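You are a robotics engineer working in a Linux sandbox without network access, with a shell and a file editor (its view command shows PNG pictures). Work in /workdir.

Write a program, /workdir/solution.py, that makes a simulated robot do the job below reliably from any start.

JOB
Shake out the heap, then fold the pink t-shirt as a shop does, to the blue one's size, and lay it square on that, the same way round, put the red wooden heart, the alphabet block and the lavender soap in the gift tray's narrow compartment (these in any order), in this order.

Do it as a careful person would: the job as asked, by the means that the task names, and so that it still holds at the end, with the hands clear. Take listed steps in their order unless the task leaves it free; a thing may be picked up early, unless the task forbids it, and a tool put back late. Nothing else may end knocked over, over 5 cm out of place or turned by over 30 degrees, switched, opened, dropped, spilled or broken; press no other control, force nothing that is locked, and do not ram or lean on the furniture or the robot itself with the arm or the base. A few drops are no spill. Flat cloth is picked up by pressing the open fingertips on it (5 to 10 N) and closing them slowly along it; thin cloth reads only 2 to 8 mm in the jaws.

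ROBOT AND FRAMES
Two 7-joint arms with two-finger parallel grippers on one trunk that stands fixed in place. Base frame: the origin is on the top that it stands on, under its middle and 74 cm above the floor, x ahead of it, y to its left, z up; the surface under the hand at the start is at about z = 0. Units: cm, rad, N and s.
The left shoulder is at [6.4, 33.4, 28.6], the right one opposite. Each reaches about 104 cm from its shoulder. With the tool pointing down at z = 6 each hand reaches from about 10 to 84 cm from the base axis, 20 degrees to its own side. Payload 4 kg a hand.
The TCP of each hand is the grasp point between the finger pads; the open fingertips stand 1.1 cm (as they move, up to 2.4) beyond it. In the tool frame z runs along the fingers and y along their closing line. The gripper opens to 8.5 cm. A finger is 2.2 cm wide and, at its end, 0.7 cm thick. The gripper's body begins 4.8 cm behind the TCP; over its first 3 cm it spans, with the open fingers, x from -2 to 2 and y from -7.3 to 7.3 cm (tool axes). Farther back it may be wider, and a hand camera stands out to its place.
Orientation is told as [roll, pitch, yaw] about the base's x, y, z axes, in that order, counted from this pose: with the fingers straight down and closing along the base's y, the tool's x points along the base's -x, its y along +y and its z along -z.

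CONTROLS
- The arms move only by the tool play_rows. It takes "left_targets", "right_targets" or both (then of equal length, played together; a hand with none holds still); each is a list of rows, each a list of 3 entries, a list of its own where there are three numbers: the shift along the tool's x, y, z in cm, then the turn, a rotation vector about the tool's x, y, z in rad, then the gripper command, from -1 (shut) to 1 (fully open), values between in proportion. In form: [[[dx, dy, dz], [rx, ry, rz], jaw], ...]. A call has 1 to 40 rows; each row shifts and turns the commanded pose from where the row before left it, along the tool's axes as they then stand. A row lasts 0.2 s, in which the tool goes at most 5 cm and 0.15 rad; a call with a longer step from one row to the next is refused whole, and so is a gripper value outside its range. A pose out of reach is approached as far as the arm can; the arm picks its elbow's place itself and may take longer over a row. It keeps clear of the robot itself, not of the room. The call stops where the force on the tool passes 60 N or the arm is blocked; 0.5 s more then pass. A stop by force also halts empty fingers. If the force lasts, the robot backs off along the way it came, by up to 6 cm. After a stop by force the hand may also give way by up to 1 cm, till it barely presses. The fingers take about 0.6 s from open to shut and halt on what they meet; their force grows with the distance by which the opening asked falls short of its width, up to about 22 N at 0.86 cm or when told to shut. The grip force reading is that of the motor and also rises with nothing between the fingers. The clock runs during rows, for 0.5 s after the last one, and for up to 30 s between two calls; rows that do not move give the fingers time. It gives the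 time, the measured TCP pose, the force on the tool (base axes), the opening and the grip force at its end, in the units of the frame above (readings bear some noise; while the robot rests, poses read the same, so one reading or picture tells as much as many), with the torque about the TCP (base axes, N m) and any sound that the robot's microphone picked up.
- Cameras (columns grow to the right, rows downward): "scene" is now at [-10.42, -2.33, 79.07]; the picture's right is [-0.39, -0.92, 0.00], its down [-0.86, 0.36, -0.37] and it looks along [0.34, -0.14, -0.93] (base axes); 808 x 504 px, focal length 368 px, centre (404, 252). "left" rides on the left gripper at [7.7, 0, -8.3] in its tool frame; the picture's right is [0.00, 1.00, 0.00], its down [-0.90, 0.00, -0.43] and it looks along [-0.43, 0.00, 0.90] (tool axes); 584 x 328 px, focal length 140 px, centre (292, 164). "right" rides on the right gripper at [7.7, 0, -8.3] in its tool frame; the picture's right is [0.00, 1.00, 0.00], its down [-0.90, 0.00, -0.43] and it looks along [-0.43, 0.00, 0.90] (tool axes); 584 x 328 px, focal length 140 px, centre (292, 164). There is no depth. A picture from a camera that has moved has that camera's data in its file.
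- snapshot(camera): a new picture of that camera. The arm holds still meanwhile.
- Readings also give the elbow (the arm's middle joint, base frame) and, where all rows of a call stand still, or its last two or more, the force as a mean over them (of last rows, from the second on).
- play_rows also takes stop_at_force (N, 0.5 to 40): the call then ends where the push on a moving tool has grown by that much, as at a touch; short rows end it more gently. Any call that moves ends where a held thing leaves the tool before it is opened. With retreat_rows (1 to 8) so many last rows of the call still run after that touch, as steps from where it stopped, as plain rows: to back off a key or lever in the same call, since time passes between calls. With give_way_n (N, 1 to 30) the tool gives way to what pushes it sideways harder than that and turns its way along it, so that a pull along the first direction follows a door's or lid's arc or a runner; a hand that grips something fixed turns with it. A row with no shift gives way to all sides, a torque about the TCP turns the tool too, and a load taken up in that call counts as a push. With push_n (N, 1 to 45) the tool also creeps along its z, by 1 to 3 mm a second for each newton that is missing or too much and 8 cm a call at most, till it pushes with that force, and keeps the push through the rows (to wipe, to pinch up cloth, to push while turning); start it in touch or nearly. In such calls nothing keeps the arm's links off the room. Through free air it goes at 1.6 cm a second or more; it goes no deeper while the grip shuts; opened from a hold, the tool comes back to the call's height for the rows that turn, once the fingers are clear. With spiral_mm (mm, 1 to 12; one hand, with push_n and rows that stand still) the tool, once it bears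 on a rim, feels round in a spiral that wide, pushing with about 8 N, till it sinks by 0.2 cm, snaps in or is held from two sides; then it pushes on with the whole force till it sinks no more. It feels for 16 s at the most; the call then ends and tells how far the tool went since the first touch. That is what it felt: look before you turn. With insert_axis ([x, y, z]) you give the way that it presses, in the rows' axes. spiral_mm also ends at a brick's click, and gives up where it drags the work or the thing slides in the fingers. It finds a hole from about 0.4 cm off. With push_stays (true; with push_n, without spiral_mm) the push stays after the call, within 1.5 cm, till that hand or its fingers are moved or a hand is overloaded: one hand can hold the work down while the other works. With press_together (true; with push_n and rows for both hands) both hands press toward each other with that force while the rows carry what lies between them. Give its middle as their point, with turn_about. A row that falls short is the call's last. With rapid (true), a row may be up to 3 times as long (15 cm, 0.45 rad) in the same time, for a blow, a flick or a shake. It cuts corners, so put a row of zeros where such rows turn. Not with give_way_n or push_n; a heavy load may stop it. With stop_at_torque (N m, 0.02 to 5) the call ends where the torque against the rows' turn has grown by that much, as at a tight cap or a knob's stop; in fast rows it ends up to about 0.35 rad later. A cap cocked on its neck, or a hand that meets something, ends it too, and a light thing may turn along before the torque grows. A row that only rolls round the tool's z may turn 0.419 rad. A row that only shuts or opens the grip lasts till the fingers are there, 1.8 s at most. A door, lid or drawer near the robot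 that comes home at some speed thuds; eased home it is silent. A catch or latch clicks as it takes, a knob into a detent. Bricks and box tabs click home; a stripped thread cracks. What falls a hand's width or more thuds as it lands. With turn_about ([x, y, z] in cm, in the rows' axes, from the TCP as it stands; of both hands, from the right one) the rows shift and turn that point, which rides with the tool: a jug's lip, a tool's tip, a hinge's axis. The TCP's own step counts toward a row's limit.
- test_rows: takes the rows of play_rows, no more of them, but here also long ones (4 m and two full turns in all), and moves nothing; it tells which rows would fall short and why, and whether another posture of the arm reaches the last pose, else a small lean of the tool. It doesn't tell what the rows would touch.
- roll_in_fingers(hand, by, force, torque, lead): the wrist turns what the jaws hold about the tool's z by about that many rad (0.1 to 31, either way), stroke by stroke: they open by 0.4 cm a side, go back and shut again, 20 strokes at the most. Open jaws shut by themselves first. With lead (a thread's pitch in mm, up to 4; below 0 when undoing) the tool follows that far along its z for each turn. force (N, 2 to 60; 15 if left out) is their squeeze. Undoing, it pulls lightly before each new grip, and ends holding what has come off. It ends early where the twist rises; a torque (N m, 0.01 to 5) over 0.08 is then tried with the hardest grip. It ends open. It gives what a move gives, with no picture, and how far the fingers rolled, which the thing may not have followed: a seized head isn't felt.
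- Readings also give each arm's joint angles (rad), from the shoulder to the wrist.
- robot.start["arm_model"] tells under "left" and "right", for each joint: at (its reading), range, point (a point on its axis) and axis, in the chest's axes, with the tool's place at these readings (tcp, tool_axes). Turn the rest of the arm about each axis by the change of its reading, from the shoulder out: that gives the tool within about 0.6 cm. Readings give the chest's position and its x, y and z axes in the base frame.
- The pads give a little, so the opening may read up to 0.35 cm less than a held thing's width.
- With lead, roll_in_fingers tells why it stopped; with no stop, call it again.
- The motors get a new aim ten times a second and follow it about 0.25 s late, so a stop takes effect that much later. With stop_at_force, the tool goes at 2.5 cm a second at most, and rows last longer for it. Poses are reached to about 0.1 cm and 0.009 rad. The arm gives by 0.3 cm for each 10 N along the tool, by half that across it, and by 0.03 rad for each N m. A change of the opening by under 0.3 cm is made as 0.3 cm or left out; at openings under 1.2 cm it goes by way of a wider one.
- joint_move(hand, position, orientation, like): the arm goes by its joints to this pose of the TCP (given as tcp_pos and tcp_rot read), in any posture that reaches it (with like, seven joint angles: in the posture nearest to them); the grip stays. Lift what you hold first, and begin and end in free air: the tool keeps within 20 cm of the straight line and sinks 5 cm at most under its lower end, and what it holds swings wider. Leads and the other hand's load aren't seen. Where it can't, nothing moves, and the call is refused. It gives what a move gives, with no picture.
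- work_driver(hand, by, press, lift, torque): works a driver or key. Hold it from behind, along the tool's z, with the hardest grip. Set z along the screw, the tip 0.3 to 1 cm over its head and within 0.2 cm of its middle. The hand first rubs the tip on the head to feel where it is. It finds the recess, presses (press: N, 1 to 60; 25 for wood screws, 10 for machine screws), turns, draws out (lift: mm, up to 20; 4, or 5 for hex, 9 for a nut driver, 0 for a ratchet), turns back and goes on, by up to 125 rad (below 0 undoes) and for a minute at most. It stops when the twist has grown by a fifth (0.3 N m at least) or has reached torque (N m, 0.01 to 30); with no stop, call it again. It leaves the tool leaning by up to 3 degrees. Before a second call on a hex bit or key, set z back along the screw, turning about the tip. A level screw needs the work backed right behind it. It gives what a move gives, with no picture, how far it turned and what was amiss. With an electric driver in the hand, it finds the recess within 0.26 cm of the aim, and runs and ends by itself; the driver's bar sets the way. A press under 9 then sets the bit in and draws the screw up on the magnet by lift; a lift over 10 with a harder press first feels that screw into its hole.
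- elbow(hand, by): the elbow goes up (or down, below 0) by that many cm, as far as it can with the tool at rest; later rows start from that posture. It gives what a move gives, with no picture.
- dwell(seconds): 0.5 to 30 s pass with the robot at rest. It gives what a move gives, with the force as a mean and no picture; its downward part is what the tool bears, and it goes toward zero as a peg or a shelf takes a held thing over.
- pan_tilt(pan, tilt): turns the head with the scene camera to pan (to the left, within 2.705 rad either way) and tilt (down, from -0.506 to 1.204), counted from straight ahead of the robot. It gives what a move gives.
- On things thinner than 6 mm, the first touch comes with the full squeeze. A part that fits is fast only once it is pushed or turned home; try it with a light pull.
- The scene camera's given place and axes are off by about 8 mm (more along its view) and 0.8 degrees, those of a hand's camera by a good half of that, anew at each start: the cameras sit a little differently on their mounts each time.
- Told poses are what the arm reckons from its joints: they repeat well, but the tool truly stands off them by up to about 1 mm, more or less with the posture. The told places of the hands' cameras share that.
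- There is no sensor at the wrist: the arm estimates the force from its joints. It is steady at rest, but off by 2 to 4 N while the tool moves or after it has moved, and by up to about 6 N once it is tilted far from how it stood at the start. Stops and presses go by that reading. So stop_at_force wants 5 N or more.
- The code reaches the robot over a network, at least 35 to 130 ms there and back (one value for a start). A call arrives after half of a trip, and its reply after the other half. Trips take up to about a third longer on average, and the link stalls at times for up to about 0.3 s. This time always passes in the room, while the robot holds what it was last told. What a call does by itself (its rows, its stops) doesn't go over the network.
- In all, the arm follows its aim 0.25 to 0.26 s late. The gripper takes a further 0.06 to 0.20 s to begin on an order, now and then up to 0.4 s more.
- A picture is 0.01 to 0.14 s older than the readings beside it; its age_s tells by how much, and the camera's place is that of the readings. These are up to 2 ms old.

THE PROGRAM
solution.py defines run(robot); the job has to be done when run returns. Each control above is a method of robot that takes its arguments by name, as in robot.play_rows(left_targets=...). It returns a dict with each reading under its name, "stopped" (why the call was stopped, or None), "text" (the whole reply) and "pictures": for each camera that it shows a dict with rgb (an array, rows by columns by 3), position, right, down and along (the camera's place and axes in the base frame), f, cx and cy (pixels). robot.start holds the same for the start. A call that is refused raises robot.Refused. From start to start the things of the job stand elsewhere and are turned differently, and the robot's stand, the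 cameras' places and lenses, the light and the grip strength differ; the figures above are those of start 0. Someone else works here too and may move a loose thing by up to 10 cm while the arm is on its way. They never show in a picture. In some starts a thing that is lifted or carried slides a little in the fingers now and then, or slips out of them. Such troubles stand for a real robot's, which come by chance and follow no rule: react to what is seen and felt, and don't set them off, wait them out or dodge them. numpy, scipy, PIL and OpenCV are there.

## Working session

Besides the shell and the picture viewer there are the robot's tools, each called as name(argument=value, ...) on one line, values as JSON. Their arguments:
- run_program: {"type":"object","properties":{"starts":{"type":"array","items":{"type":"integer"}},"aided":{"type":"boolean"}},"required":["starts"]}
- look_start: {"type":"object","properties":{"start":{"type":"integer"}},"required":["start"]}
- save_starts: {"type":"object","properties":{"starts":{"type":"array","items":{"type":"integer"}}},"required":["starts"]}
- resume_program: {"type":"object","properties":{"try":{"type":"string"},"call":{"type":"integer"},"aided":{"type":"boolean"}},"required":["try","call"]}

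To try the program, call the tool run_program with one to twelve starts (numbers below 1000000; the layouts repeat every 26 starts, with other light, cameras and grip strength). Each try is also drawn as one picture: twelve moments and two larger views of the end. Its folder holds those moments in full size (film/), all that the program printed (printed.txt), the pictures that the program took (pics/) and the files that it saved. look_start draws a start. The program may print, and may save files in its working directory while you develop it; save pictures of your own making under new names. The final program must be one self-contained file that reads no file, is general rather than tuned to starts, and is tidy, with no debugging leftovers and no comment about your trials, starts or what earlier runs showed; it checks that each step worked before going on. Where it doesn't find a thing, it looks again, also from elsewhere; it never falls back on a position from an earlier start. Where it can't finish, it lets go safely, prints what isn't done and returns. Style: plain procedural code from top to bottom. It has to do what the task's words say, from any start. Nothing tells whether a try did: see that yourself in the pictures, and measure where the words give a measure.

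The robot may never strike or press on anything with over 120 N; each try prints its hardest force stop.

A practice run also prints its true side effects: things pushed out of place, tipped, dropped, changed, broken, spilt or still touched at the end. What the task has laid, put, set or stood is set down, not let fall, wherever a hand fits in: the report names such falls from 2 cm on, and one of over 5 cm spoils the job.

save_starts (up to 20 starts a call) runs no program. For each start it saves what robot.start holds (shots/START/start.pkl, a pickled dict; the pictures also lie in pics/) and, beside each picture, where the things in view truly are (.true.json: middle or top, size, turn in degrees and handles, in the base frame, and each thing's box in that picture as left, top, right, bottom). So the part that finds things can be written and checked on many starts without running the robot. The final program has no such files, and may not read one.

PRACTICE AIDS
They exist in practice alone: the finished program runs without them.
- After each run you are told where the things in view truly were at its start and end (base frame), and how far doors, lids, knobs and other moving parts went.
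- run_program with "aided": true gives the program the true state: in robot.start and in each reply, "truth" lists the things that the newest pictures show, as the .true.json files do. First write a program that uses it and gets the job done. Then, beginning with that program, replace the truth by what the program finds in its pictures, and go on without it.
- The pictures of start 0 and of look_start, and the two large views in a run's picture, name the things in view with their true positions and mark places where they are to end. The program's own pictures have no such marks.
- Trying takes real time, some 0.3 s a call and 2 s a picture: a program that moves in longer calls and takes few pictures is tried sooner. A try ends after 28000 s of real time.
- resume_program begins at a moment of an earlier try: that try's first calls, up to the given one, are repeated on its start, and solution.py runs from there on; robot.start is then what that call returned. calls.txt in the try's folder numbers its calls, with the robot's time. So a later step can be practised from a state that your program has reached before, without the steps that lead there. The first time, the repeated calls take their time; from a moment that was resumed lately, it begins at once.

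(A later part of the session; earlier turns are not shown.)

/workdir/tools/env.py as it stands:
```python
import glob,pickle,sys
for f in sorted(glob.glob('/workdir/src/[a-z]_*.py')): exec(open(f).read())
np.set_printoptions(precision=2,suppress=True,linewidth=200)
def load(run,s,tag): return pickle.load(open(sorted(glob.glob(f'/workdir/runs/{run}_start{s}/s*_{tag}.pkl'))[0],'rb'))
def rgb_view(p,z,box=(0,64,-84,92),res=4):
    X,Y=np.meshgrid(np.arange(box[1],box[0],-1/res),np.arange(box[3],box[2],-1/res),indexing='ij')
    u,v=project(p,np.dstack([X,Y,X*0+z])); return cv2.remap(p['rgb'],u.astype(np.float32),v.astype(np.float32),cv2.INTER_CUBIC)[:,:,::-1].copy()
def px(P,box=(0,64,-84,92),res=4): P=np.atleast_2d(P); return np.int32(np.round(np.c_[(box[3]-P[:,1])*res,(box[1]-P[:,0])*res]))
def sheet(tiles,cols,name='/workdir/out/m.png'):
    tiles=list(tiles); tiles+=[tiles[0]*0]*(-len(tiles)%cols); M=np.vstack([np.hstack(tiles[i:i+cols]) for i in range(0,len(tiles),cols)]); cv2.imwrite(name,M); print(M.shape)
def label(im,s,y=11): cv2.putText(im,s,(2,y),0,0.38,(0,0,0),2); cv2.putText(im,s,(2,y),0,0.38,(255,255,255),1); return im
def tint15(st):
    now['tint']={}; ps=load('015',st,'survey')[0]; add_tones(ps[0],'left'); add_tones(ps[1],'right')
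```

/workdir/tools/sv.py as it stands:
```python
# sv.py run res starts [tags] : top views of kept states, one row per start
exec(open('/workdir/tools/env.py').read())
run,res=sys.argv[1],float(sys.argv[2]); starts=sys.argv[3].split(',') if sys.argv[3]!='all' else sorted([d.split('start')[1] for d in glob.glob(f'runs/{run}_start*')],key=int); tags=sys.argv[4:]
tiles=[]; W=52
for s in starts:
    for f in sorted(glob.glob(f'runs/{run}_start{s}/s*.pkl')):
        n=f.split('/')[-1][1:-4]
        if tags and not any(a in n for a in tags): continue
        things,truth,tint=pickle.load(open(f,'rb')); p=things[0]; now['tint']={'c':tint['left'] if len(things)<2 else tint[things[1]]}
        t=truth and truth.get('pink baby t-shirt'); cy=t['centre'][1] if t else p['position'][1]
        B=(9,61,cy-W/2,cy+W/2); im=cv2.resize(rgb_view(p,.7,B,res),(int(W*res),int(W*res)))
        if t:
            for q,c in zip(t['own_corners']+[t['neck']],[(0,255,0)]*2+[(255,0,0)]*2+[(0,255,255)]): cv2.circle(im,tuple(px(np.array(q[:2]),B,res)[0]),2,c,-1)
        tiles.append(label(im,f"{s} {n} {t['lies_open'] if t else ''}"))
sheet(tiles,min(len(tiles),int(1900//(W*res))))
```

View /workdir/out/m.png

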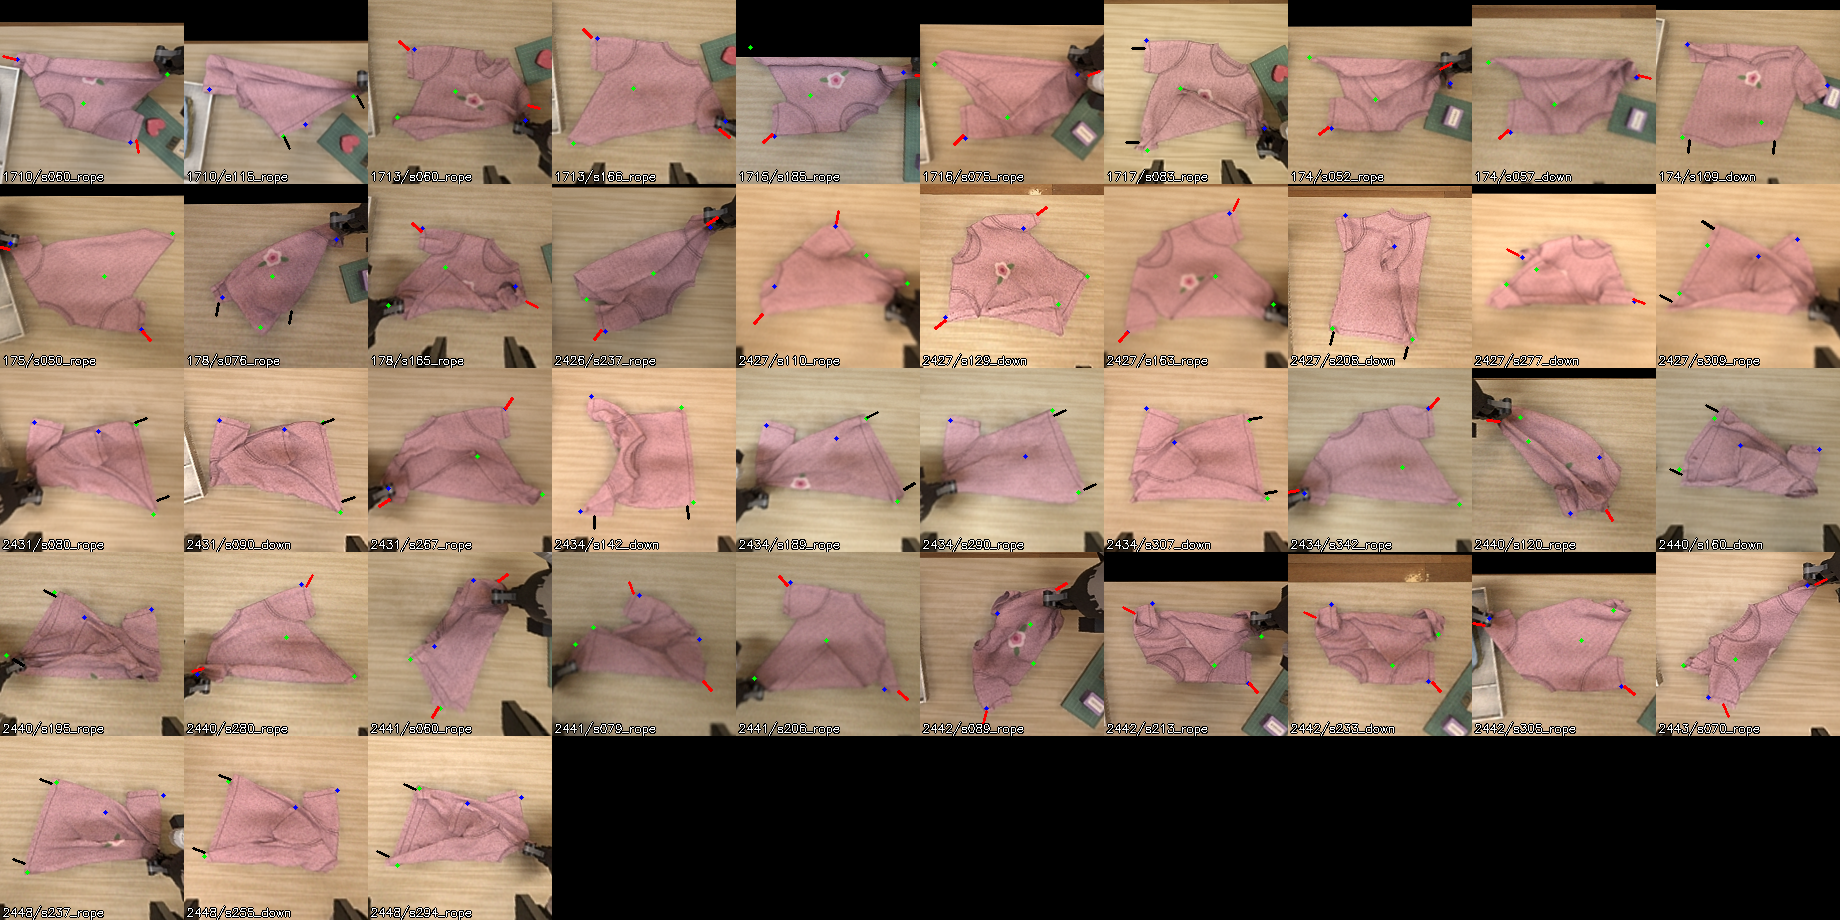

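run_program(starts=[52,54,55,58,60,62,65,67,70,73,76,77], aided=true)

```text
start 52: the program ran to its end; ended at 504 s after 246 calls; force stops 0; side effects: none; picture: runs/025_start52/film.png
truly, at the start (base frame, cm): pink baby t-shirt middle [16.9, -55.7, 3.4], its own corners (two of the hem, then the upper outer ends) [[21.4, -51.5, 0.2], [18.5, -53.4, 0.2], [8.5, -51.1, 0.6], [21.1, -64.6, 0.1]], the middle of its top edge [9.2, -60.6, 0.8], 23% lying open; red wooden heart middle [50.1, -32.4, 1.7], turned 88.0 degrees; gift tray's narrow compartment top [23.6, 22.1, 0.5], turned 91.0 degrees; alphabet block middle [42.4, -32.2, 2.6], turned 94.0 degrees; lavender soap middle [34.8, -32.0, 1.9], turned 83.0 degrees; small green board middle [42.4, -32.2, 0.4], turned 88.0 degrees; folded blue baby t-shirt middle [39.7, 22.6, 3.5], turned 92.0 degrees; folded yellow baby t-shirt middle [39.1, 22.5, 1.5], turned 91.0 degrees; white gift tray middle [35.4, 22.3, 1.3], turned 91.0 degrees
truly, at the end (base frame, cm): pink baby t-shirt middle [39.7, 22.4, 5.6], its own corners (two of the hem, then the upper outer ends) [[31.1, 14.8, 3.2], [31.2, 28.7, 6.3], [37.1, 19.9, 5.0], [38.6, 22.7, 5.4]], the middle of its top edge [31.7, 24.5, 5.5], 32% lying open; red wooden heart middle [23.8, 15.6, 1.4], turned 3.0 degrees; gift tray's narrow compartment top [23.6, 22.1, 0.5], turned 91.0 degrees; alphabet block middle [23.2, 28.2, 2.3], turned 92.0 degrees; lavender soap middle [23.7, 22.0, 1.6], turned 2.0 degrees; folded blue baby t-shirt middle [39.7, 22.6, 3.5], turned 91.0 degrees; folded yellow baby t-shirt middle [39.2, 22.5, 1.5], turned 91.0 degrees; white gift tray middle [35.4, 22.3, 1.3], turned 91.0 degrees; small green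 board middle [42.5, -32.2, 0.4], turned 89.0 degrees
clock 504

start 54: the program ran to its end; ended at 755 s after 389 calls; force stops 0; side effects: gift board was pushed out of place; picture: runs/025_start54/film.png
truly, at the start (base frame, cm): pink baby t-shirt middle [28.6, -57.6, 3.4], its own corners (two of the hem, then the upper outer ends) [[34.3, -55.6, 0.2], [30.9, -56.2, 0.2], [22.6, -50.2, 0.6], [29.0, -67.5, 0.1]], the middle of its top edge [19.6, -59.1, 0.8], 23% lying open; red wooden heart middle [19.4, -37.3, 1.7], turned -84.0 degrees; gift tray's narrow compartment top [27.0, 14.0, 0.5], turned 104.0 degrees; alphabet block middle [27.1, -36.6, 2.6], turned -78.0 degrees; lavender soap middle [34.7, -35.8, 1.9], turned -89.0 degrees; folded blue baby t-shirt middle [42.6, 18.0, 3.5], turned 104.0 degrees; small green board middle [27.1, -36.6, 0.4], turned -84.0 degrees; folded yellow baby t-shirt middle [42.1, 17.3, 1.5], turned 103.0 degrees; white gift tray middle [38.5, 16.8, 1.3], turned 104.0 degrees
truly, at the end (base frame, cm): pink baby t-shirt middle [39.5, -16.9, 0.7], its own corners (two of the hem, then the upper outer ends) [[39.0, -35.5, 0.3], [33.0, -29.0, 0.2], [36.5, -5.2, 0.1], [28.0, -17.5, 0.3]], the middle of its top edge [41.0, -1.6, 2.2], 59% lying open; red wooden heart middle [22.5, -58.6, 1.7], turned -75.0 degrees; gift tray's narrow compartment top [27.0, 14.0, 0.5], turned 104.0 degrees; alphabet block middle [30.0, -56.6, 2.6], turned -69.0 degrees; lavender soap middle [37.3, -54.5, 1.9], turned -80.0 degrees; folded blue baby t-shirt middle [42.6, 18.0, 3.5], turned 104.0 degrees; folded yellow baby t-shirt middle [42.1, 17.3, 1.5], turned 103.0 degrees; white gift tray middle [38.5,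 16.8, 1.3], turned 104.0 degrees; small green board middle [29.9, -56.5, 0.4], turned -75.0 degrees
Not done: folding the pink shirt and laying it on the blue one (time ran out before the shirt lay flat)
The job is not finished: cap
clock 755

start 55: the program ran to its end; ended at 761 s after 401 calls; force stops 0; side effects: gift board was pushed out of place; picture: runs/025_start55/film.png
truly, at the start (base frame, cm): pink baby t-shirt middle [30.0, -42.6, 3.4], its own corners (two of the hem, then the upper outer ends) [[33.2, -37.4, 0.2], [31.0, -40.0, 0.2], [20.7, -40.5, 0.6], [36.5, -50.0, 0.1]], the middle of its top edge [23.9, -49.4, 0.8], 23% lying open; red wooden heart middle [32.8, -21.0, 1.7], turned -91.0 degrees; gift tray's narrow compartment top [24.2, 34.3, 0.5], turned 110.0 degrees; alphabet block middle [40.5, -21.2, 2.6], turned -85.0 degrees; lavender soap middle [48.1, -21.3, 1.9], turned -96.0 degrees; small green board middle [40.5, -21.2, 0.4], turned -91.0 degrees
truly, at the end (base frame, cm): pink baby t-shirt middle [36.6, -3.4, 0.4], its own corners (two of the hem, then the upper outer ends) [[20.0, -17.0, 0.7], [18.0, 7.3, 0.6], [42.8, 16.0, 0.3], [46.4, -22.6, 0.6]], the middle of its top edge [51.9, -1.6, 0.2], 95% lying open; red wooden heart middle [21.0, -35.5, 1.7], turned -91.0 degrees; gift tray's narrow compartment top [24.2, 34.3, 0.5], turned 110.0 degrees; alphabet block middle [28.7, -35.7, 2.6], turned -85.0 degrees; lavender soap middle [36.3, -35.8, 1.9], turned -96.0 degrees; small green board middle [28.7, -35.7, 0.4], turned -91.0 degrees; folded blue baby t-shirt middle [39.4, 39.9, 3.5], turned 110.0 degrees; folded yellow baby t-shirt middle [38.9, 39.3, 1.5], turned 109.0 degrees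; white gift tray middle [35.4, 38.3, 1.3], turned 110.0 degrees
Not done: folding the pink shirt and laying it on the blue one (time ran out before the shirt lay flat)
The job is not finished: cap
clock 761

start 58: the program ran to its end; ended at 697 s after 360 calls; force stops 0; side effects: none; picture: runs/025_start58/film.png
truly, at the start (base frame, cm): pink baby t-shirt middle [16.3, -46.7, 3.4], its own corners (two of the hem, then the upper outer ends) [[20.5, -42.3, 0.2], [17.8, -44.3, 0.2], [7.6, -42.7, 0.6], [21.2, -55.3, 0.1]], the middle of its top edge [9.0, -52.1, 0.8], 23% lying open; red wooden heart middle [43.0, -26.1, 1.7], turned -161.0 degrees; gift tray's narrow compartment top [22.8, 32.6, 0.5], turned 98.0 degrees; alphabet block middle [45.5, -33.5, 2.6], turned -155.0 degrees; lavender soap middle [48.0, -40.6, 1.9], turned -166.0 degrees; small green board middle [45.5, -33.5, 0.4], turned -161.0 degrees
truly, at the end (base frame, cm): pink baby t-shirt middle [40.1, 35.1, 5.8], its own corners (two of the hem, then the upper outer ends) [[32.5, 28.6, 5.4], [31.2, 38.5, 5.1], [38.7, 30.4, 5.5], [37.5, 37.9, 6.3]], the middle of its top edge [31.5, 35.1, 5.9], 27% lying open; red wooden heart middle [23.6, 26.7, 1.4], turned -151.0 degrees; gift tray's narrow compartment top [22.8, 32.6, 0.5], turned 98.0 degrees; alphabet block middle [21.7, 38.8, 2.3], turned -172.0 degrees; lavender soap middle [22.7, 32.8, 1.6], turned -172.0 degrees; folded blue baby t-shirt middle [38.8, 35.0, 3.5], turned 98.0 degrees; folded yellow baby t-shirt middle [38.2, 34.4, 1.5], turned 98.0 degrees; small green board middle [44.9, -33.5, 0.4], turned -162.0 degrees; white gift tray middle [34.5, 34.2, 1.3], turned 98.0 degrees
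clock 697

start 60: the program ran to its end; ended at 733 s after 402 calls; force stops 0; side effects: gift board was pushed out of place; picture: runs/025_start60/film.png
truly, at the start (base frame, cm): pink baby t-shirt middle [19.3, -21.9, 3.4], its own corners (two of the hem, then the upper outer ends) [[24.2, -18.2, 0.2], [21.1, -19.8, 0.2], [11.4, -16.4, 0.6], [22.6, -31.1, 0.1]], the middle of its top edge [11.1, -25.9, 0.8], 24% lying open; red wooden heart middle [47.0, -15.8, 1.7], turned 19.0 degrees; gift tray's narrow compartment top [26.7, 53.0, 0.5], turned 82.0 degrees; alphabet block middle [44.4, -8.4, 2.6], turned 25.0 degrees; lavender soap middle [41.9, -1.3, 1.9], turned 14.0 degrees; small green board middle [44.4, -8.4, 0.4], turned 19.0 degrees; folded blue baby t-shirt middle [42.7, 51.0, 3.5], turned 82.0 degrees; folded yellow baby t-shirt middle [42.3, 51.6, 1.5], turned 82.0 degrees; white gift tray middle [38.4, 51.4, 1.3], turned 82.0 degrees
truly, at the end (base frame, cm): pink baby t-shirt middle [31.0, 15.4, 0.6], its own corners (two of the hem, then the upper outer ends) [[43.1, 22.1, 0.2], [43.8, 1.0, 0.6], [24.7, -3.2, 0.8], [26.7, 34.4, 0.5]], the middle of its top edge [33.9, 14.9, 1.2], 65% lying open; red wooden heart middle [37.3, -32.5, 1.7], turned 19.0 degrees; gift tray's narrow compartment top [26.7, 53.0, 0.5], turned 82.0 degrees; alphabet block middle [34.8, -25.1, 2.6], turned 25.0 degrees; lavender soap middle [32.3, -18.0, 1.9], turned 14.0 degrees; small green board middle [34.8, -25.2, 0.4], turned 19.0 degrees; white gift tray middle [38.4, 51.4, 1.3], turned 82.0 degrees; folded blue baby t-shirt middle [42.7, 51.0, 3.5], turned 82.0 degrees; folded yellow baby t-shirt middle [42.3, 51.6, 1.5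], turned 82.0 degrees
Not done: folding the pink shirt and laying it on the blue one (time ran out before the shirt lay flat)
The job is not finished: cap
clock 733

start 62: the program ran to its end; ended at 755 s after 391 calls; force stops 0; side effects: gift board was pushed out of place; picture: runs/025_start62/film.png
truly, at the start (base frame, cm): pink baby t-shirt middle [28.3, -46.7, 3.4], its own corners (two of the hem, then the upper outer ends) [[33.6, -43.7, 0.2], [30.4, -44.9, 0.2], [21.2, -40.3, 0.6], [30.3, -56.4, 0.1]], the middle of its top edge [19.7, -49.7, 0.8], 23% lying open; red wooden heart middle [33.8, -18.1, 1.7], turned 138.0 degrees; gift tray's narrow compartment top [22.1, 30.0, 0.5], turned 81.0 degrees; alphabet block middle [28.6, -23.8, 2.6], turned 144.0 degrees; lavender soap middle [23.5, -29.5, 1.9], turned 133.0 degrees; small green board middle [28.6, -23.8, 0.4], turned 138.0 degrees
truly, at the end (base frame, cm): pink baby t-shirt middle [41.2, -14.2, 1.0], its own corners (two of the hem, then the upper outer ends) [[31.3, -12.5, 2.7], [45.6, 6.9, 1.2], [35.3, -6.1, 0.1], [41.2, -27.4, 1.8]], the middle of its top edge [37.2, -25.5, 0.2], 46% lying open; red wooden heart middle [34.5, -35.3, 1.7], turned 138.0 degrees; gift tray's narrow compartment top [22.1, 30.0, 0.5], turned 81.0 degrees; alphabet block middle [29.2, -40.9, 2.6], turned 143.0 degrees; lavender soap middle [24.1, -46.5, 1.9], turned 132.0 degrees; folded blue baby t-shirt middle [38.0, 27.7, 3.5], turned 81.0 degrees; folded yellow baby t-shirt middle [37.6, 28.4, 1.5], turned 81.0 degrees; small green board middle [29.2, -40.9, 0.4], turned 137.0 degrees; white gift tray middle [33.7, 28.2, 1.3], turned 81.0 degrees
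Not done: folding the pink shirt and laying it on the blue one (time ran out before the shirt lay flat)
The job is not finished: cap
clock 755

start 65: the program ran to its end; ended at 753 s after 410 calls; force stops 0; side effects: gift board was pushed out of place; picture: runs/025_start65/film.png
truly, at the start (base frame, cm): pink baby t-shirt middle [23.9, -51.8, 3.4], its own corners (two of the hem, then the upper outer ends) [[29.7, -49.7, 0.2], [26.3, -50.4, 0.2], [17.9, -44.4, 0.6], [24.5, -61.7, 0.1]], the middle of its top edge [15.0, -53.4, 0.8], 23% lying open; red wooden heart middle [36.0, -25.7, 1.7], turned -162.0 degrees; gift tray's narrow compartment top [26.8, 16.3, 0.5], turned 97.0 degrees; alphabet block middle [38.4, -33.1, 2.6], turned -156.0 degrees; lavender soap middle [40.8, -40.3, 1.9], turned -167.0 degrees; small green board middle [38.4, -33.1, 0.4], turned -162.0 degrees; folded blue baby t-shirt middle [42.7, 18.4, 3.5], turned 97.0 degrees; folded yellow baby t-shirt middle [42.1, 17.9, 1.5], turned 97.0 degrees; white gift tray middle [38.5, 17.7, 1.3], turned 97.0 degrees
truly, at the end (base frame, cm): pink baby t-shirt middle [39.7, -21.7, 1.5], its own corners (two of the hem, then the upper outer ends) [[38.5, -37.3, 0.6], [40.9, -35.3, 0.1], [39.3, -15.0, 0.1], [32.1, -13.9, 2.5]], the middle of its top edge [32.2, -9.5, 1.4], 48% lying open; red wooden heart middle [28.2, -49.8, 1.7], turned -161.0 degrees; gift tray's narrow compartment top [26.8, 16.3, 0.5], turned 97.0 degrees; alphabet block middle [30.7, -57.1, 2.6], turned -155.0 degrees; lavender soap middle [33.1, -64.3, 1.9], turned -166.0 degrees; small green board middle [30.7, -57.2, 0.4], turned -161.0 degrees; folded blue baby t-shirt middle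 [42.7, 18.4, 3.5], turned 97.0 degrees; folded yellow baby t-shirt middle [42.1, 17.9, 1.5], turned 97.0 degrees; white gift tray middle [38.5, 17.7, 1.3], turned 97.0 degrees
Not done: folding the pink shirt and laying it on the blue one (stopped in row 11 (left hand): the held thing left the tool; the commanded pose is now the measured one)
The job is not finished: cap
clock 753

start 67: the program ran to its end; ended at 757 s after 415 calls; force stops 0; side effects: gift board was pushed out of place; picture: runs/025_start67/film.png
truly, at the start (base frame, cm): pink baby t-shirt middle [29.4, -29.3, 3.4], its own corners (two of the hem, then the upper outer ends) [[34.4, -25.7, 0.2], [31.3, -27.2, 0.2], [21.6, -23.7, 0.6], [32.5, -38.6, 0.1]], the middle of its top edge [21.2, -33.2, 0.8], 24% lying open; red wooden heart middle [44.7, -0.1, 1.7], turned 89.0 degrees; gift tray's narrow compartment top [25.1, 59.3, 0.5], turned 84.0 degrees; alphabet block middle [36.9, 0.0, 2.6], turned 95.0 degrees; lavender soap middle [29.3, 0.1, 1.9], turned 84.0 degrees; small green board middle [36.9, 0.0, 0.4], turned 89.0 degrees
truly, at the end (base frame, cm): pink baby t-shirt middle [30.3, 12.5, 0.6], its own corners (two of the hem, then the upper outer ends) [[23.8, 32.0, 0.8], [44.1, 26.3, 0.2], [46.4, 1.0, 0.4], [24.5, 6.0, 1.5]], the middle of its top edge [25.3, -1.5, 0.2], 82% lying open; red wooden heart middle [44.6, -11.9, 1.7], turned 89.0 degrees; gift tray's narrow compartment top [25.1, 59.3, 0.5], turned 84.0 degrees; alphabet block middle [36.9, -11.8, 2.6], turned 95.0 degrees; lavender soap middle [29.3, -11.7, 1.9], turned 84.0 degrees; small green board middle [36.9, -11.8, 0.4], turned 89.0 degrees; white gift tray middle [36.8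, 58.1, 1.3], turned 84.0 degrees; folded blue baby t-shirt middle [41.1, 57.8, 3.5], turned 85.0 degrees; folded yellow baby t-shirt middle [40.7, 58.3, 1.5], turned 84.0 degrees
Not done: folding the pink shirt and laying it on the blue one (time ran out before the shirt lay flat)
The job is not finished: cap
clock 757

start 70: the program ran to its end; ended at 714 s after 383 calls; force stops 0; side effects: gift board was pushed out of place; picture: runs/025_start70/film.png
truly, at the start (base frame, cm): pink baby t-shirt middle [34.6, 10.7, 3.4], its own corners (two of the hem, then the upper outer ends) [[30.7, 15.4, 0.2], [32.4, 12.4, 0.2], [29.5, 2.7, 0.6], [43.6, 14.4, 0.1]], the middle of its top edge [38.9, 2.7, 0.8], 23% lying open; red wooden heart middle [45.7, -18.2, 1.7], turned 86.0 degrees; gift tray's narrow compartment top [23.9, 46.1, 0.5], turned 108.0 degrees; alphabet block middle [37.9, -17.7, 2.6], turned 92.0 degrees; lavender soap middle [30.4, -17.2, 1.9], turned 81.0 degrees; small green board middle [37.9, -17.7, 0.4], turned 86.0 degrees
truly, at the end (base frame, cm): pink baby t-shirt middle [34.4, 6.2, 0.5], its own corners (two of the hem, then the upper outer ends) [[24.3, -13.5, 0.8], [39.4, 4.2, 0.4], [26.8, 27.6, 0.6], [49.8, -5.0, 1.1]], the middle of its top edge [44.2, 15.7, 0.2], 70% lying open; red wooden heart middle [45.6, -24.9, 1.7], turned 87.0 degrees; gift tray's narrow compartment top [24.0, 46.1, 0.5], turned 108.0 degrees; alphabet block middle [37.8, -24.4, 2.6], turned 93.0 degrees; lavender soap middle [30.2, -24.0, 1.9], turned 82.0 degrees; small green board middle [37.8, -24.5, 0.4], turned 87.0 degrees; white gift tray middle [35.2, 49.8, 1.3], turned 108.0 degrees; folded blue baby t-shirt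 middle [39.3, 51.3, 3.5], turned 108.0 degrees; folded yellow baby t-shirt middle [38.8, 50.6, 1.5], turned 108.0 degrees
Not done: folding the pink shirt and laying it on the blue one (time ran out before the shirt lay flat)
The job is not finished: cap
clock 714

start 73: the program ran to its end; ended at 776 s after 402 calls; force stops 0; side effects: gift board was pushed out of place; picture: runs/025_start73/film.png
truly, at the start (base frame, cm): pink baby t-shirt middle [16.8, -55.9, 3.4], its own corners (two of the hem, then the upper outer ends) [[22.7, -54.1, 0.2], [19.3, -54.6, 0.2], [11.2, -48.2, 0.6], [16.8, -65.8, 0.1]], the middle of its top edge [7.7, -57.0, 0.8], 23% lying open; red wooden heart middle [30.1, -25.3, 1.7], turned -126.0 degrees; gift tray's narrow compartment top [21.2, 20.9, 0.5], turned 85.0 degrees; alphabet block middle [36.4, -29.8, 2.6], turned -120.0 degrees; lavender soap middle [42.6, -34.2, 1.9], turned -131.0 degrees; small green board middle [36.4, -29.8, 0.4], turned -126.0 degrees; folded blue baby t-shirt middle [37.3, 19.8, 3.5], turned 86.0 degrees; folded yellow baby t-shirt middle [36.9, 20.2, 1.5], turned 85.0 degrees; white gift tray middle [33.0, 20.0, 1.3], turned 85.0 degrees
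truly, at the end (base frame, cm): pink baby t-shirt middle [36.6, -17.9, 0.5], its own corners (two of the hem, then the upper outer ends) [[43.7, -38.7, 1.6], [30.8, -20.3, 1.7], [44.6, 3.2, 0.5], [20.8, -28.6, 0.1]], the middle of its top edge [27.5, -8.4, 0.2], 70% lying open; red wooden heart middle [22.9, -42.1, 1.7], turned -125.0 degrees; gift tray's narrow compartment top [21.2, 20.9, 0.5], turned 85.0 degrees; alphabet block middle [29.3, -46.6, 2.6], turned -119.0 degrees; lavender soap middle [35.5, -50.9, 1.9], turned -130.0 degrees; folded blue baby t-shirt middle [37.1, 20.0, 3.5], turned 85.0 degrees; folded yellow baby t-shirt middle [36.7, 20.2, 1.5], turned 85.0 degrees; small green board middle [29.3, -46.6, 0.4], turned -125.0 degrees; white gift tray middle [33.0, 20.0, 1.3], turned 85.0 degrees
Not done: folding the pink shirt and laying it on the blue one (time ran out before the shirt lay flat)
The job is not finished: cap
clock 776

start 76: the program ran to its end; ended at 660 s after 343 calls; force stops 0; side effects: none; picture: runs/025_start76/film.png
truly, at the start (base frame, cm): pink baby t-shirt middle [36.3, 1.5, 3.0], its own corners (two of the hem, then the upper outer ends) [[37.8, -1.3, 0.1], [31.5, -3.8, 0.2], [28.6, -1.9, 0.1], [42.5, 6.8, 0.2]], the middle of its top edge [32.7, 0.3, 3.4], 22% lying open; red wooden heart middle [35.0, -26.4, 1.7], turned 92.0 degrees; gift tray's narrow compartment top [24.1, 28.6, 0.5], turned 111.0 degrees; alphabet block middle [27.2, -26.6, 2.6], turned 98.0 degrees; lavender soap middle [19.6, -26.8, 1.9], turned 87.0 degrees; small green board middle [27.2, -26.6, 0.4], turned 92.0 degrees
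truly, at the end (base frame, cm): pink baby t-shirt middle [40.5, 34.3, 5.8], its own corners (two of the hem, then the upper outer ends) [[35.0, 25.7, 5.4], [30.3, 36.6, 5.4], [37.3, 37.3, 5.5], [42.5, 31.9, 5.0]], the middle of its top edge [32.8, 30.8, 5.0], 29% lying open; red wooden heart middle [26.5, 22.1, 1.4], turned 20.0 degrees; gift tray's narrow compartment top [24.1, 28.6, 0.5], turned 111.0 degrees; alphabet block middle [21.5, 33.9, 2.3], turned 113.0 degrees; lavender soap middle [23.6, 27.9, 1.6], turned -159.0 degrees; folded blue baby t-shirt middle [39.1, 34.6, 3.5], turned 112.0 degrees; folded yellow baby t-shirt middle [38.7, 33.9, 1.5], turned 111.0 degrees; white gift tray middle [35.1, 32.8, 1.3], turned 111.0 degrees; small green board middle [27.4, -26.9, 0.4], turned 92.0 degrees
clock 660

start 77: the program ran to its end; ended at 415 s after 215 calls; force stops 0; side effects: none; picture: runs/025_start77/film.png
truly, at the start (base frame, cm): pink baby t-shirt middle [29.7, 10.4, 3.0], its own corners (two of the hem, then the upper outer ends) [[28.2, 13.3, 0.1], [34.5, 15.8, 0.2], [37.4, 13.9, 0.1], [23.5, 5.2, 0.1]], the middle of its top edge [33.3, 11.7, 3.4], 22% lying open; red wooden heart middle [19.1, -18.7, 1.7], turned -85.0 degrees; gift tray's narrow compartment top [21.8, 42.8, 0.5], turned 111.0 degrees; alphabet block middle [26.9, -18.0, 2.6], turned -79.0 degrees; lavender soap middle [34.4, -17.4, 1.9], turned -90.0 degrees; small green board middle [26.9, -18.0, 0.4], turned -85.0 degrees
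truly, at the end (base frame, cm): pink baby t-shirt middle [38.5, 48.6, 5.7], its own corners (two of the hem, then the upper outer ends) [[33.6, 40.4, 5.6], [27.9, 53.7, 5.7], [38.6, 43.3, 5.5], [35.6, 50.8, 6.7]], the middle of its top edge [30.4, 45.7, 5.3], 30% lying open; red wooden heart middle [23.9, 36.5, 1.4], turned 21.0 degrees; gift tray's narrow compartment top [21.8, 42.8, 0.5], turned 111.0 degrees; alphabet block middle [19.5, 48.5, 2.3], turned 21.0 degrees; lavender soap middle [21.9, 42.6, 1.6], turned 21.0 degrees; small green board middle [27.0, -18.6, 0.4], turned -85.0 degrees; folded blue baby t-shirt middle [36.8, 48.6, 3.5], turned 111.0 degrees; folded yellow baby t-shirt middle [36.4, 48.0, 1.5], turned 110.0 degrees; white gift tray middle [32.8, 46.9, 1.3], turned 111.0 degrees
clock 415
```

```bash
cd /workdir; python3 tools/lg.py 025 | cut -c1-220; python3 tools/sv.py 025 2.6 all down
```

```text
== 52 roper20 
 32@79 a272 b2.19 h1.33 f1 ropel36 sp43 
 65@141 a781 b1.61 h0.25 f1 Gclean HEM>side s0.13 sp26 
 83@178 a882 b0.42 h0.19 f-1 SHO>home s0.34 sp27 
 101@214 a887 b0.28 h0.24 f1 r6.97 sl-18,19 SHO>side s0.13 sp25 
 118@246 a923 b0.39 h0.27 f-1 HEM>home s0.17 sp25 
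 135@279 a913 b0.55 h0.23 f1 r3.74 sl-20,18 FOLDED [16.2 34.2] 0.98 o 0.56 top 3.3 FOLDED [17. 18.] 0.95 o 0.30 top 3.6 STACKED beyond [ 1.3 -0.7  1.3  0.6] fill 0.86 print 7.56 [-1.  5.] pleats 0.0 
== 54 roper19 
 32@90 a260 b2.22 h1.36 f1 ropel25 sp42 
 73@159 a590 b1.70 h1.04 f1 Gsleeves sp42 
 95@199 a660 b1.49 h0.22 f1 Gclean HEM>side s0.96 sp26 
 113@234 a877 b0.55 h0.24 f-1 SHO>home s0.36 sp26 
 131@269 a927 b0.52 h0.28 f1 r2.89 sl-21,20 FOLDED [15.8 34.3] 0.94 o 0.53 top 2.6 FOLDED [16.3 17.6] 0.91 o 0.27 top 3.7 STACKED beyond [ 0.8  0.5  1.9 -0.5] fill 0.87 print 9.5 [-2.1  4.7] pleats 0.0  !!175 the pink sh
 181@360 a386 b2.13 h1.30 f-1 ropel14 roper37 sp39 
 232@461 a449 b1.87 h0.79 f1 Gsleeves sp38 
 255@497 a632 b1.64 h0.32 f1 Gclean HEM>side s1.07 sp26 
 273@536 a869 b0.47 h0.19 f1 r2.7 sl-16,15 SHO>home s0.34 sp27 
 291@569 a926 b0.51 h0.20 f1 r3.07 sl-20,20 FOLDED [15.7 33.8] 0.94 o 0.51 top 2.8 FOLDED [16.1 17.3] 0.91 o 0.27 top 3.3 STACKED beyond [1.3 0.4 3.2 0.3] fill 0.82 print 7.62 [-1.9  5. ] pleats 0.0  !!335 the pink shirt
 341@663 a413 b1.95 h1.11 f-1 ropel14 roper40 sp38 !!385 time ran out before the shirt lay flat
== 55 roper14 
 42@95 a255 b2.31 h1.69 f1 roper40 sp43 
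 74@159 a640 b1.51 h0.95 f-1 Gsleeves sp42 
 94@189 a630 b1.68 h0.44 f1 Gclean HEM>side s0.14 sp24 
 111@221 a846 b0.34 h0.23 f1 r2.7 sl-15,16 SHO>home s0.41 sp25 
 128@255 a904 b0.36 h0.30 f1 r2.82 sl-21,19 FOLDED [15.  33.2] 0.96 o 0.52 top 2.8 FOLDED [14.8 17. ] 0.95 o 0.27 top 4.1 STACKED beyond [ 1.7  1.4 -1.1 -0.6] fill 0.83 print 9.62 [-0.2  5.8] pleats 0.0  !!172 the pink s
 178@349 a342 b2.24 h1.61 f1 ropel14 roper40 sp41 
 225@440 a580 b1.72 h0.95 f1 Gsleeves sp41 
 245@470 a626 b1.73 h0.48 f1 Gclean HEM>side s0.14 sp24 
 262@503 a823 b0.29 h0.23 f-1 SHO>home s0.41 sp24 
 278@536 a861 b0.60 h0.61 f1 r3.33 sl-19,20 FOLDED [15.4 33.4] 0.89 o 0.50 top 3.4 FOLDED [15.2 17.8] 0.86 o 0.26 top 6.2 !!308 a fold came out askew 
 314@599 a243 b2.34 h1.80 f1 roper27 ropel40 sp43 
 364@694 a760 b1.41 h0.24 f1 Gclean HEM>side s0.14 sp26 
 382@726 a849 b0.33 h0.35 f1 r2.62 sl-16,16 SHO>home s0.41 sp25 !!397 time ran out before the shirt lay flat
== 58 roper16 
 46@101 a257 b2.27 h1.39 f1 ropel24 sp37 
 82@164 a687 b1.60 h0.92 f-1 Gsleeves sp42 
 102@198 a718 b1.55 h0.25 f1 Gclean HEM>side s0.15 sp27 
 121@232 a943 b0.98 h1.04 f1 r2.97 sl-18,15 SHO>home s0.4 sp25 
 138@269 a986 b0.84 h1.10 f1 r3.01 sl-19,20 SHO>home s0.39 sp26 
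 156@301 a991 b0.92 h1.01 f1 r2.93 sl-20,19 SHO>home s0.39 sp25 
 173@331 a990 b0.81 h1.06 f1 r2.89 sl-19,20 SHO>home s0.39 sp25 
 190@364 a1008 b0.82 h1.14 f1 r2.98 sl-22,20 SHO>home s0.39 sp25 
 207@394 a1011 b0.80 h1.09 f1 r2.79 sl-22,21 SHO>home s0.39 sp25 
 224@424 a1004 b0.69 h1.15 f1 r2.79 sl-22,21 FOLDED [16.5 34.8] 0.94 o 0.51 top 3.4 FOLDED [17.1 18.3] 0.95 o 0.28 top 4.1 STACKED beyond [-0.1  0.   0.2 -0.4] fill 0.91 print 9.44 [-1.3  5. ] pleats 0.0  !!RECOVER
== 60 roper15 
 42@88 a247 b2.35 h1.70 f1 ropel35 sp41 
 76@147 a598 b1.73 h0.83 f-1 Gsleeves sp43 
 97@184 a657 b1.63 h0.40 f1 Gclean HEM>side s0.1 sp24 
 114@217 a871 b0.57 h0.32 f-1 SHO>home s0.33 sp33 
 137@257 a769 b1.46 h0.20 f1 Gclean HEM>home s0.76 sp24 
 153@288 a870 b0.28 h0.23 f1 r3.22 sl-17,15 FOLDED [13.8 34.7] 0.92 o 0.46 top 4.7 !!173 a fold came out askew 
 179@331 a446 b1.95 h1.18 f1 Gnone ropel24 roper20 ropel26 roper22 ropel29 roper36 sp39 
 293@554 a536 b1.77 h0.73 f1 Gnone ropel40 sp38 
 324@615 a548 b1.71 h0.74 f1 Gpit HEM>side s0.29 sp37 
 355@662 a733 b1.71 h1.17 f-1 Gsleeves sp42 
 379@699 a641 b1.50 h0.82 f-1 Gsleeves sp43 !!398 time ran out before the shirt lay flat
== 62 roper15 
 42@90 a261 b2.31 h1.73 f1 ropel14 roper31 sp37 
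 95@194 a506 b1.96 h0.94 f1 Gsleeves !!95 there is no room for a pinch 
 101@201 a507 b1.96 h1.04 f1 Gsleeves !!101 there is no room for a pinch 
 107@207 a507 b1.96 h0.92 f1 roper25 ropel40 sp43 
 157@305 a679 b1.51 h0.22 f1 Gclean HEM>side s0.7 sp26 
 177@346 a848 b0.65 h0.68 f-1 SHO>side s0.19 sp25 
 194@378 a919 b0.35 h0.18 f-1 HEM>home s0.5 sp25 
 215@415 a350 b1.94 h0.92 f1 ropel19 roper29 ropel14 !!273 a pinch took no cloth 
 279@553 a283 b1.96 h0.86 f1 roper19 ropel14 roper38 sp32 ropel14 roper40 sp37 !!387 time ran out before the shirt lay flat
== 65 roper15 
 42@91 a192 b2.37 h1.82 f1 roper38 sp38 
 81@162 a398 b2.06 h1.24 f1 ropel14 roper38 sp38 
 132@250 a561 b1.65 h0.92 f1 Gsleeves sp35 
 152@284 a613 b1.67 h0.27 f1 Gclean HEM>side s0.76 sp25 
 169@317 a855 b0.33 h0.23 f-1 SHO>home s0.34 sp25 
 186@350 a872 b0.60 h0.43 f1 r3.03 sl-19,19 FOLDED [16.8 34. ] 0.89 o 0.53 top 3.6 FOLDED [17.3 17.3] 0.88 o 0.28 top 5.6 !!216 a fold came out askew 
 222@412 a273 b2.29 h1.72 f1 ropel27 sp36 
 258@470 a467 b1.93 h0.72 f1 Gnone roper40 sp43 
 291@530 a678 b1.55 h0.20 f1 Gclean HEM>side s0.89 sp26 
 309@563 a881 b0.42 h0.22 f1 r2.82 sl-16,16 SHO>home s0.33 sp25 
 326@594 a907 b0.35 h0.30 f1 r2.52 sl-19,19 FOLDED [16.1 34.3] 0.9 o 0.52 top 3.5 FOLDED [16.7 17.6] 0.89 o 0.28 top 3.9 !!356 a fold came out askew 
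 362@658 a271 b2.31 h1.78 f1 roper19 ropel27 !!401 (left hand): the held thing left the tool roper40
== 67 roper18 
 34@82 a317 b2.13 h1.29 f1 ropel14 roper27 sp37 
 85@173 a445 b1.81 h0.54 f1 Gclean HEM>side s0.15 sp25 
 103@206 a802 b0.49 h0.31 f-1 SHO>home s0.36 sp28 
 122@243 a723 b1.48 h0.40 f1 Gclean HEM>home s0.91 sp24 
 139@274 a836 b0.29 h0.27 f1 r4.27 sl-16,16 SHO>home s0.34 sp26 
 157@306 a899 b0.33 h0.19 f1 r2.88 sl-20,20 FOLDED [15.6 33.5] 0.94 o 0.53 top 2.9 FOLDED [16.3 17.5] 0.88 o 0.27 top 4.2 !!187 a fold came out askew 
 193@370 a262 b2.30 h1.76 f1 ropel14 roper40 sp42 
 250@466 a421 b1.98 h1.08 f1 Gnone roper40 sp42 
 280@520 a545 b1.82 h0.97 f1 Gsleeves sp41 
 301@551 a601 b1.62 h0.34 f1 Gclean HEM>side s0.18 sp25 
 318@585 a838 b0.57 h0.33 f1 r4.08 sl-18,16 SHO>home s0.35 sp29 
 338@618 a887 b0.48 h0.32 f1 r3.33 sl-22,19 FOLDED [13.9 33.8] 0.95 o 0.48 top 3.6 !!358 a fold came out askew 
 364@660 a453 b1.86 h1.21 f1 Gnone roper23 ropel32 sp35 !!411 time ran out before the shirt lay flat
== 70 ropel14 
 32@69 a212 b2.36 h1.86 f1 roper40 sp39 
 70@131 a593 b1.65 h1.02 f-1 Gsleeves sp43 
 92@168 a647 b1.53 h0.25 f1 Gclean HEM>side s0.14 sp28 
 112@201 a872 b0.47 h0.31 f1 r2.97 sl-16,15 SHO>home s0.38 sp25 
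 129@237 a918 b0.45 h0.34 f1 r3.46 sl-20,17 FOLDED [15.5 34.2] 0.95 o 0.52 top 3.7 FOLDED [15.7 17.5] 0.93 o 0.28 top 3.8 STACKED beyond [ 1.8  0.2  0.  -0.6] fill 0.85 print 8.06 [-0.8  5.4] pleats 0.0  !!173 the pink s
 179@331 a351 b2.23 h1.58 f1 ropel14 roper40 sp43 
 227@424 a534 b1.85 h1.05 f1 Gsleeves sp42 
 249@456 a689 b1.49 h0.19 f1 Gclean HEM>side s0.14 sp27 
 268@490 a880 b0.49 h0.19 f-1 SHO>home s0.38 sp25 
 285@525 a901 b0.51 h0.36 f1 r3.67 sl-21,19 FOLDED [15.7 34. ] 0.92 o 0.52 top 3.1 FOLDED [16.8 17.3] 0.91 o 0.28 top 4.7 STACKED beyond [ 1.3  1.2  1.9 -0. ] fill 0.8 print 7.25 [-0.5  5.6] pleats 5.62  !!329 the pink s
 335@616 a392 b2.04 h1.17 f-1 ropel14 roper38 sp42 !!379 time ran out before the shirt lay flat
== 73 roper15 
 42@96 a304 b2.14 h1.24 f1 ropel40 sp43 
 74@153 a578 b1.83 h1.00 f1 Gsleeves sp42 
 94@189 a684 b1.52 h0.20 f1 Gclean HEM>side s0.88 sp27 
 112@222 a888 b0.51 h0.19 f-1 SHO>home s0.36 sp24 
 128@256 a934 b0.37 h0.21 f1 r2.95 sl-21,20 FOLDED [15.5 34. ] 0.94 o 0.51 top 2.9 FOLDED [15.8 18.2] 0.88 o 0.28 top 4.1 !!163 a fold came out askew 
 169@330 a275 b2.28 h1.66 f1 ropel35 roper40 sp42 
 218@428 a582 b1.77 h1.06 f1 Gsleeves sp40 
 237@464 a624 b1.50 h0.23 f1 Gclean HEM>side s0.66 sp25 
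 256@498 a853 b0.52 h0.48 f-1 SHO>home s0.36 sp25 
 273@532 a918 b0.50 h0.35 f1 r3.38 sl-21,19 FOLDED [16.1 34.3] 0.93 o 0.54 top 2.9 FOLDED [16.7 18.6] 0.89 o 0.29 top 4.3 STACKED beyond [ 1.4  1.6  0.9 -1.1] fill 0.87 print 8.69 [-1.7  6.9] pleats 0.0  !!317 the pink s
 323@623 a384 b2.21 h1.48 f-1 ropel14 roper40 sp42 
 368@718 a397 b2.05 h0.94 f1 roper39 sp42 !!398 time ran out before the shirt lay flat
== 76 ropel14 
 32@75 a220 b2.36 h1.82 f1 roper39 sp36 
 65@140 a573 b1.53 h1.03 f1 Gsleeves sp38 
 87@177 a468 b1.82 h0.74 f1 Gsleeves sp29 
 105@205 a693 b1.49 h0.74 f1 Gpit HEM>side s0.13 sp26 
 123@239 a772 b0.97 h0.62 f1 r3.45 sl-14,16 SHO>home s0.36 sp27 
 141@270 a825 b0.86 h0.43 f1 r3.31 sl-19,19 SHO>side s0.17 sp25 
 158@303 a865 b0.78 h0.37 f1 r2.78 sl-20,20 HEM>home s0.15 sp25 
 176@338 a848 b0.44 h0.29 f1 r2.55 sl-16,15 FOLDED [15.7 33.3] 0.93 o 0.53 top 3.1 FOLDED [15.5 16.9] 0.94 o 0.28 top 3.6 STACKED beyond [ 1.4  0.9 -0.3  0.5] fill 0.84 print 9.62 [-0.3  5.3] pleats 0.0  !!RECOVER
== 77 ropel14 
 32@69 a223 b2.34 h1.67 f1 roper39 sp43 
 65@126 a667 b1.64 h0.27 f1 Gclean HEM>side s0.09 sp26 
 83@158 a857 b0.36 h0.28 f-1 SHO>home s0.42 sp25 
 100@190 a909 b0.45 h0.53 f1 r2.67 sl-20,20 FOLDED [16. 34.] 0.94 o 0.55 top 3.0 FOLDED [16.  17.6] 0.9 o 0.27 top 4.1 STACKED beyond [ 1.   0.8  1.1 -0.2] fill 0.83 print 8.69 [-0.1  4.8] pleats 0.0 
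(1890, 1890, 3)
```

```bash
cd /workdir; ls; ls src tools runs; wc -l src/*.py
```

```text
out
pics
runs
shots
solution.py
src
src_017
src_024
start0
tools
runs:
002_start1
004_start1
005_start1
005_start12
005_start18
005_start19
005_start3
005_start5
006_start1
006_start12
006_start18
006_start19
006_start20
006_start25
006_start3
006_start5
007_start1
007_start12
007_start18
007_start19
007_start20
007_start23
007_start25
007_start5
008_start20
009_start20
010_start20
011_start20
012_start20
013_start20
014_start20
015_start0
015_start10
015_start13
015_start14
015_start15
015_start16
015_start17
015_start2
015_start21
015_start4
015_start6
015_start8
016_start0
016_start1
016_start10
016_start13
016_start15
016_start16
016_start17
016_start2
016_start20
016_start4
016_start5
016_start8
017_start0
017_start1
017_start10
017_start13
017_start15
017_start16
017_start17
017_start4
017_start5
017_start8
018_start17
019_start17
020_start17
021_start17
022_start17
023_start17
024_start26
024_start27
024_start28
024_start31
024_start34
024_start36
024_start39
024_start40
024_start41
024_start42
024_start43
024_start48
025_start52
025_start54
025_start55
025_start58
025_start60
025_start62
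025_start65
025_start67
025_start70
025_start73
025_start76
025_start77

src:
a_head.py
b_move.py
c_see.py
d_table.py
dbg.py
e_grip.py
f_shape.py
g_spread.py
h_fold.py
i_board.py
j_find.py
k_items.py
z_run.py

tools:
base.py
big.py
build.sh
cap.py
e1.py
e10.py
e11.py
e2.py
e3.py
e4.py
e5.py
e6.py
e7.py
e8.py
e9.py
env.py
fake.py
fk.sh
fold.py
hemq.py
kin.py
lay_sheet.py
layouts.py
lg.py
mont.py
mv.py
mv2.py
mv3.py
notch.py
notch2.py
pv.py
r1.py
sheet0.py
st.py
states.py
stk.py
sub.py
sv.py
t1.py
t2.py
t3.py
t4.py
t5.py
vis.py
x1.py
x2.py
xv.py
   63 src/a_head.py
  277 src/b_move.py
   88 src/c_see.py
  121 src/d_table.py
   30 src/dbg.py
  119 src/e_grip.py
  119 src/f_shape.py
  236 src/g_spread.py
  131 src/h_fold.py
   66 src/i_board.py
   67 src/j_find.py
  101 src/k_items.py
   61 src/z_run.py
 1479 total
```

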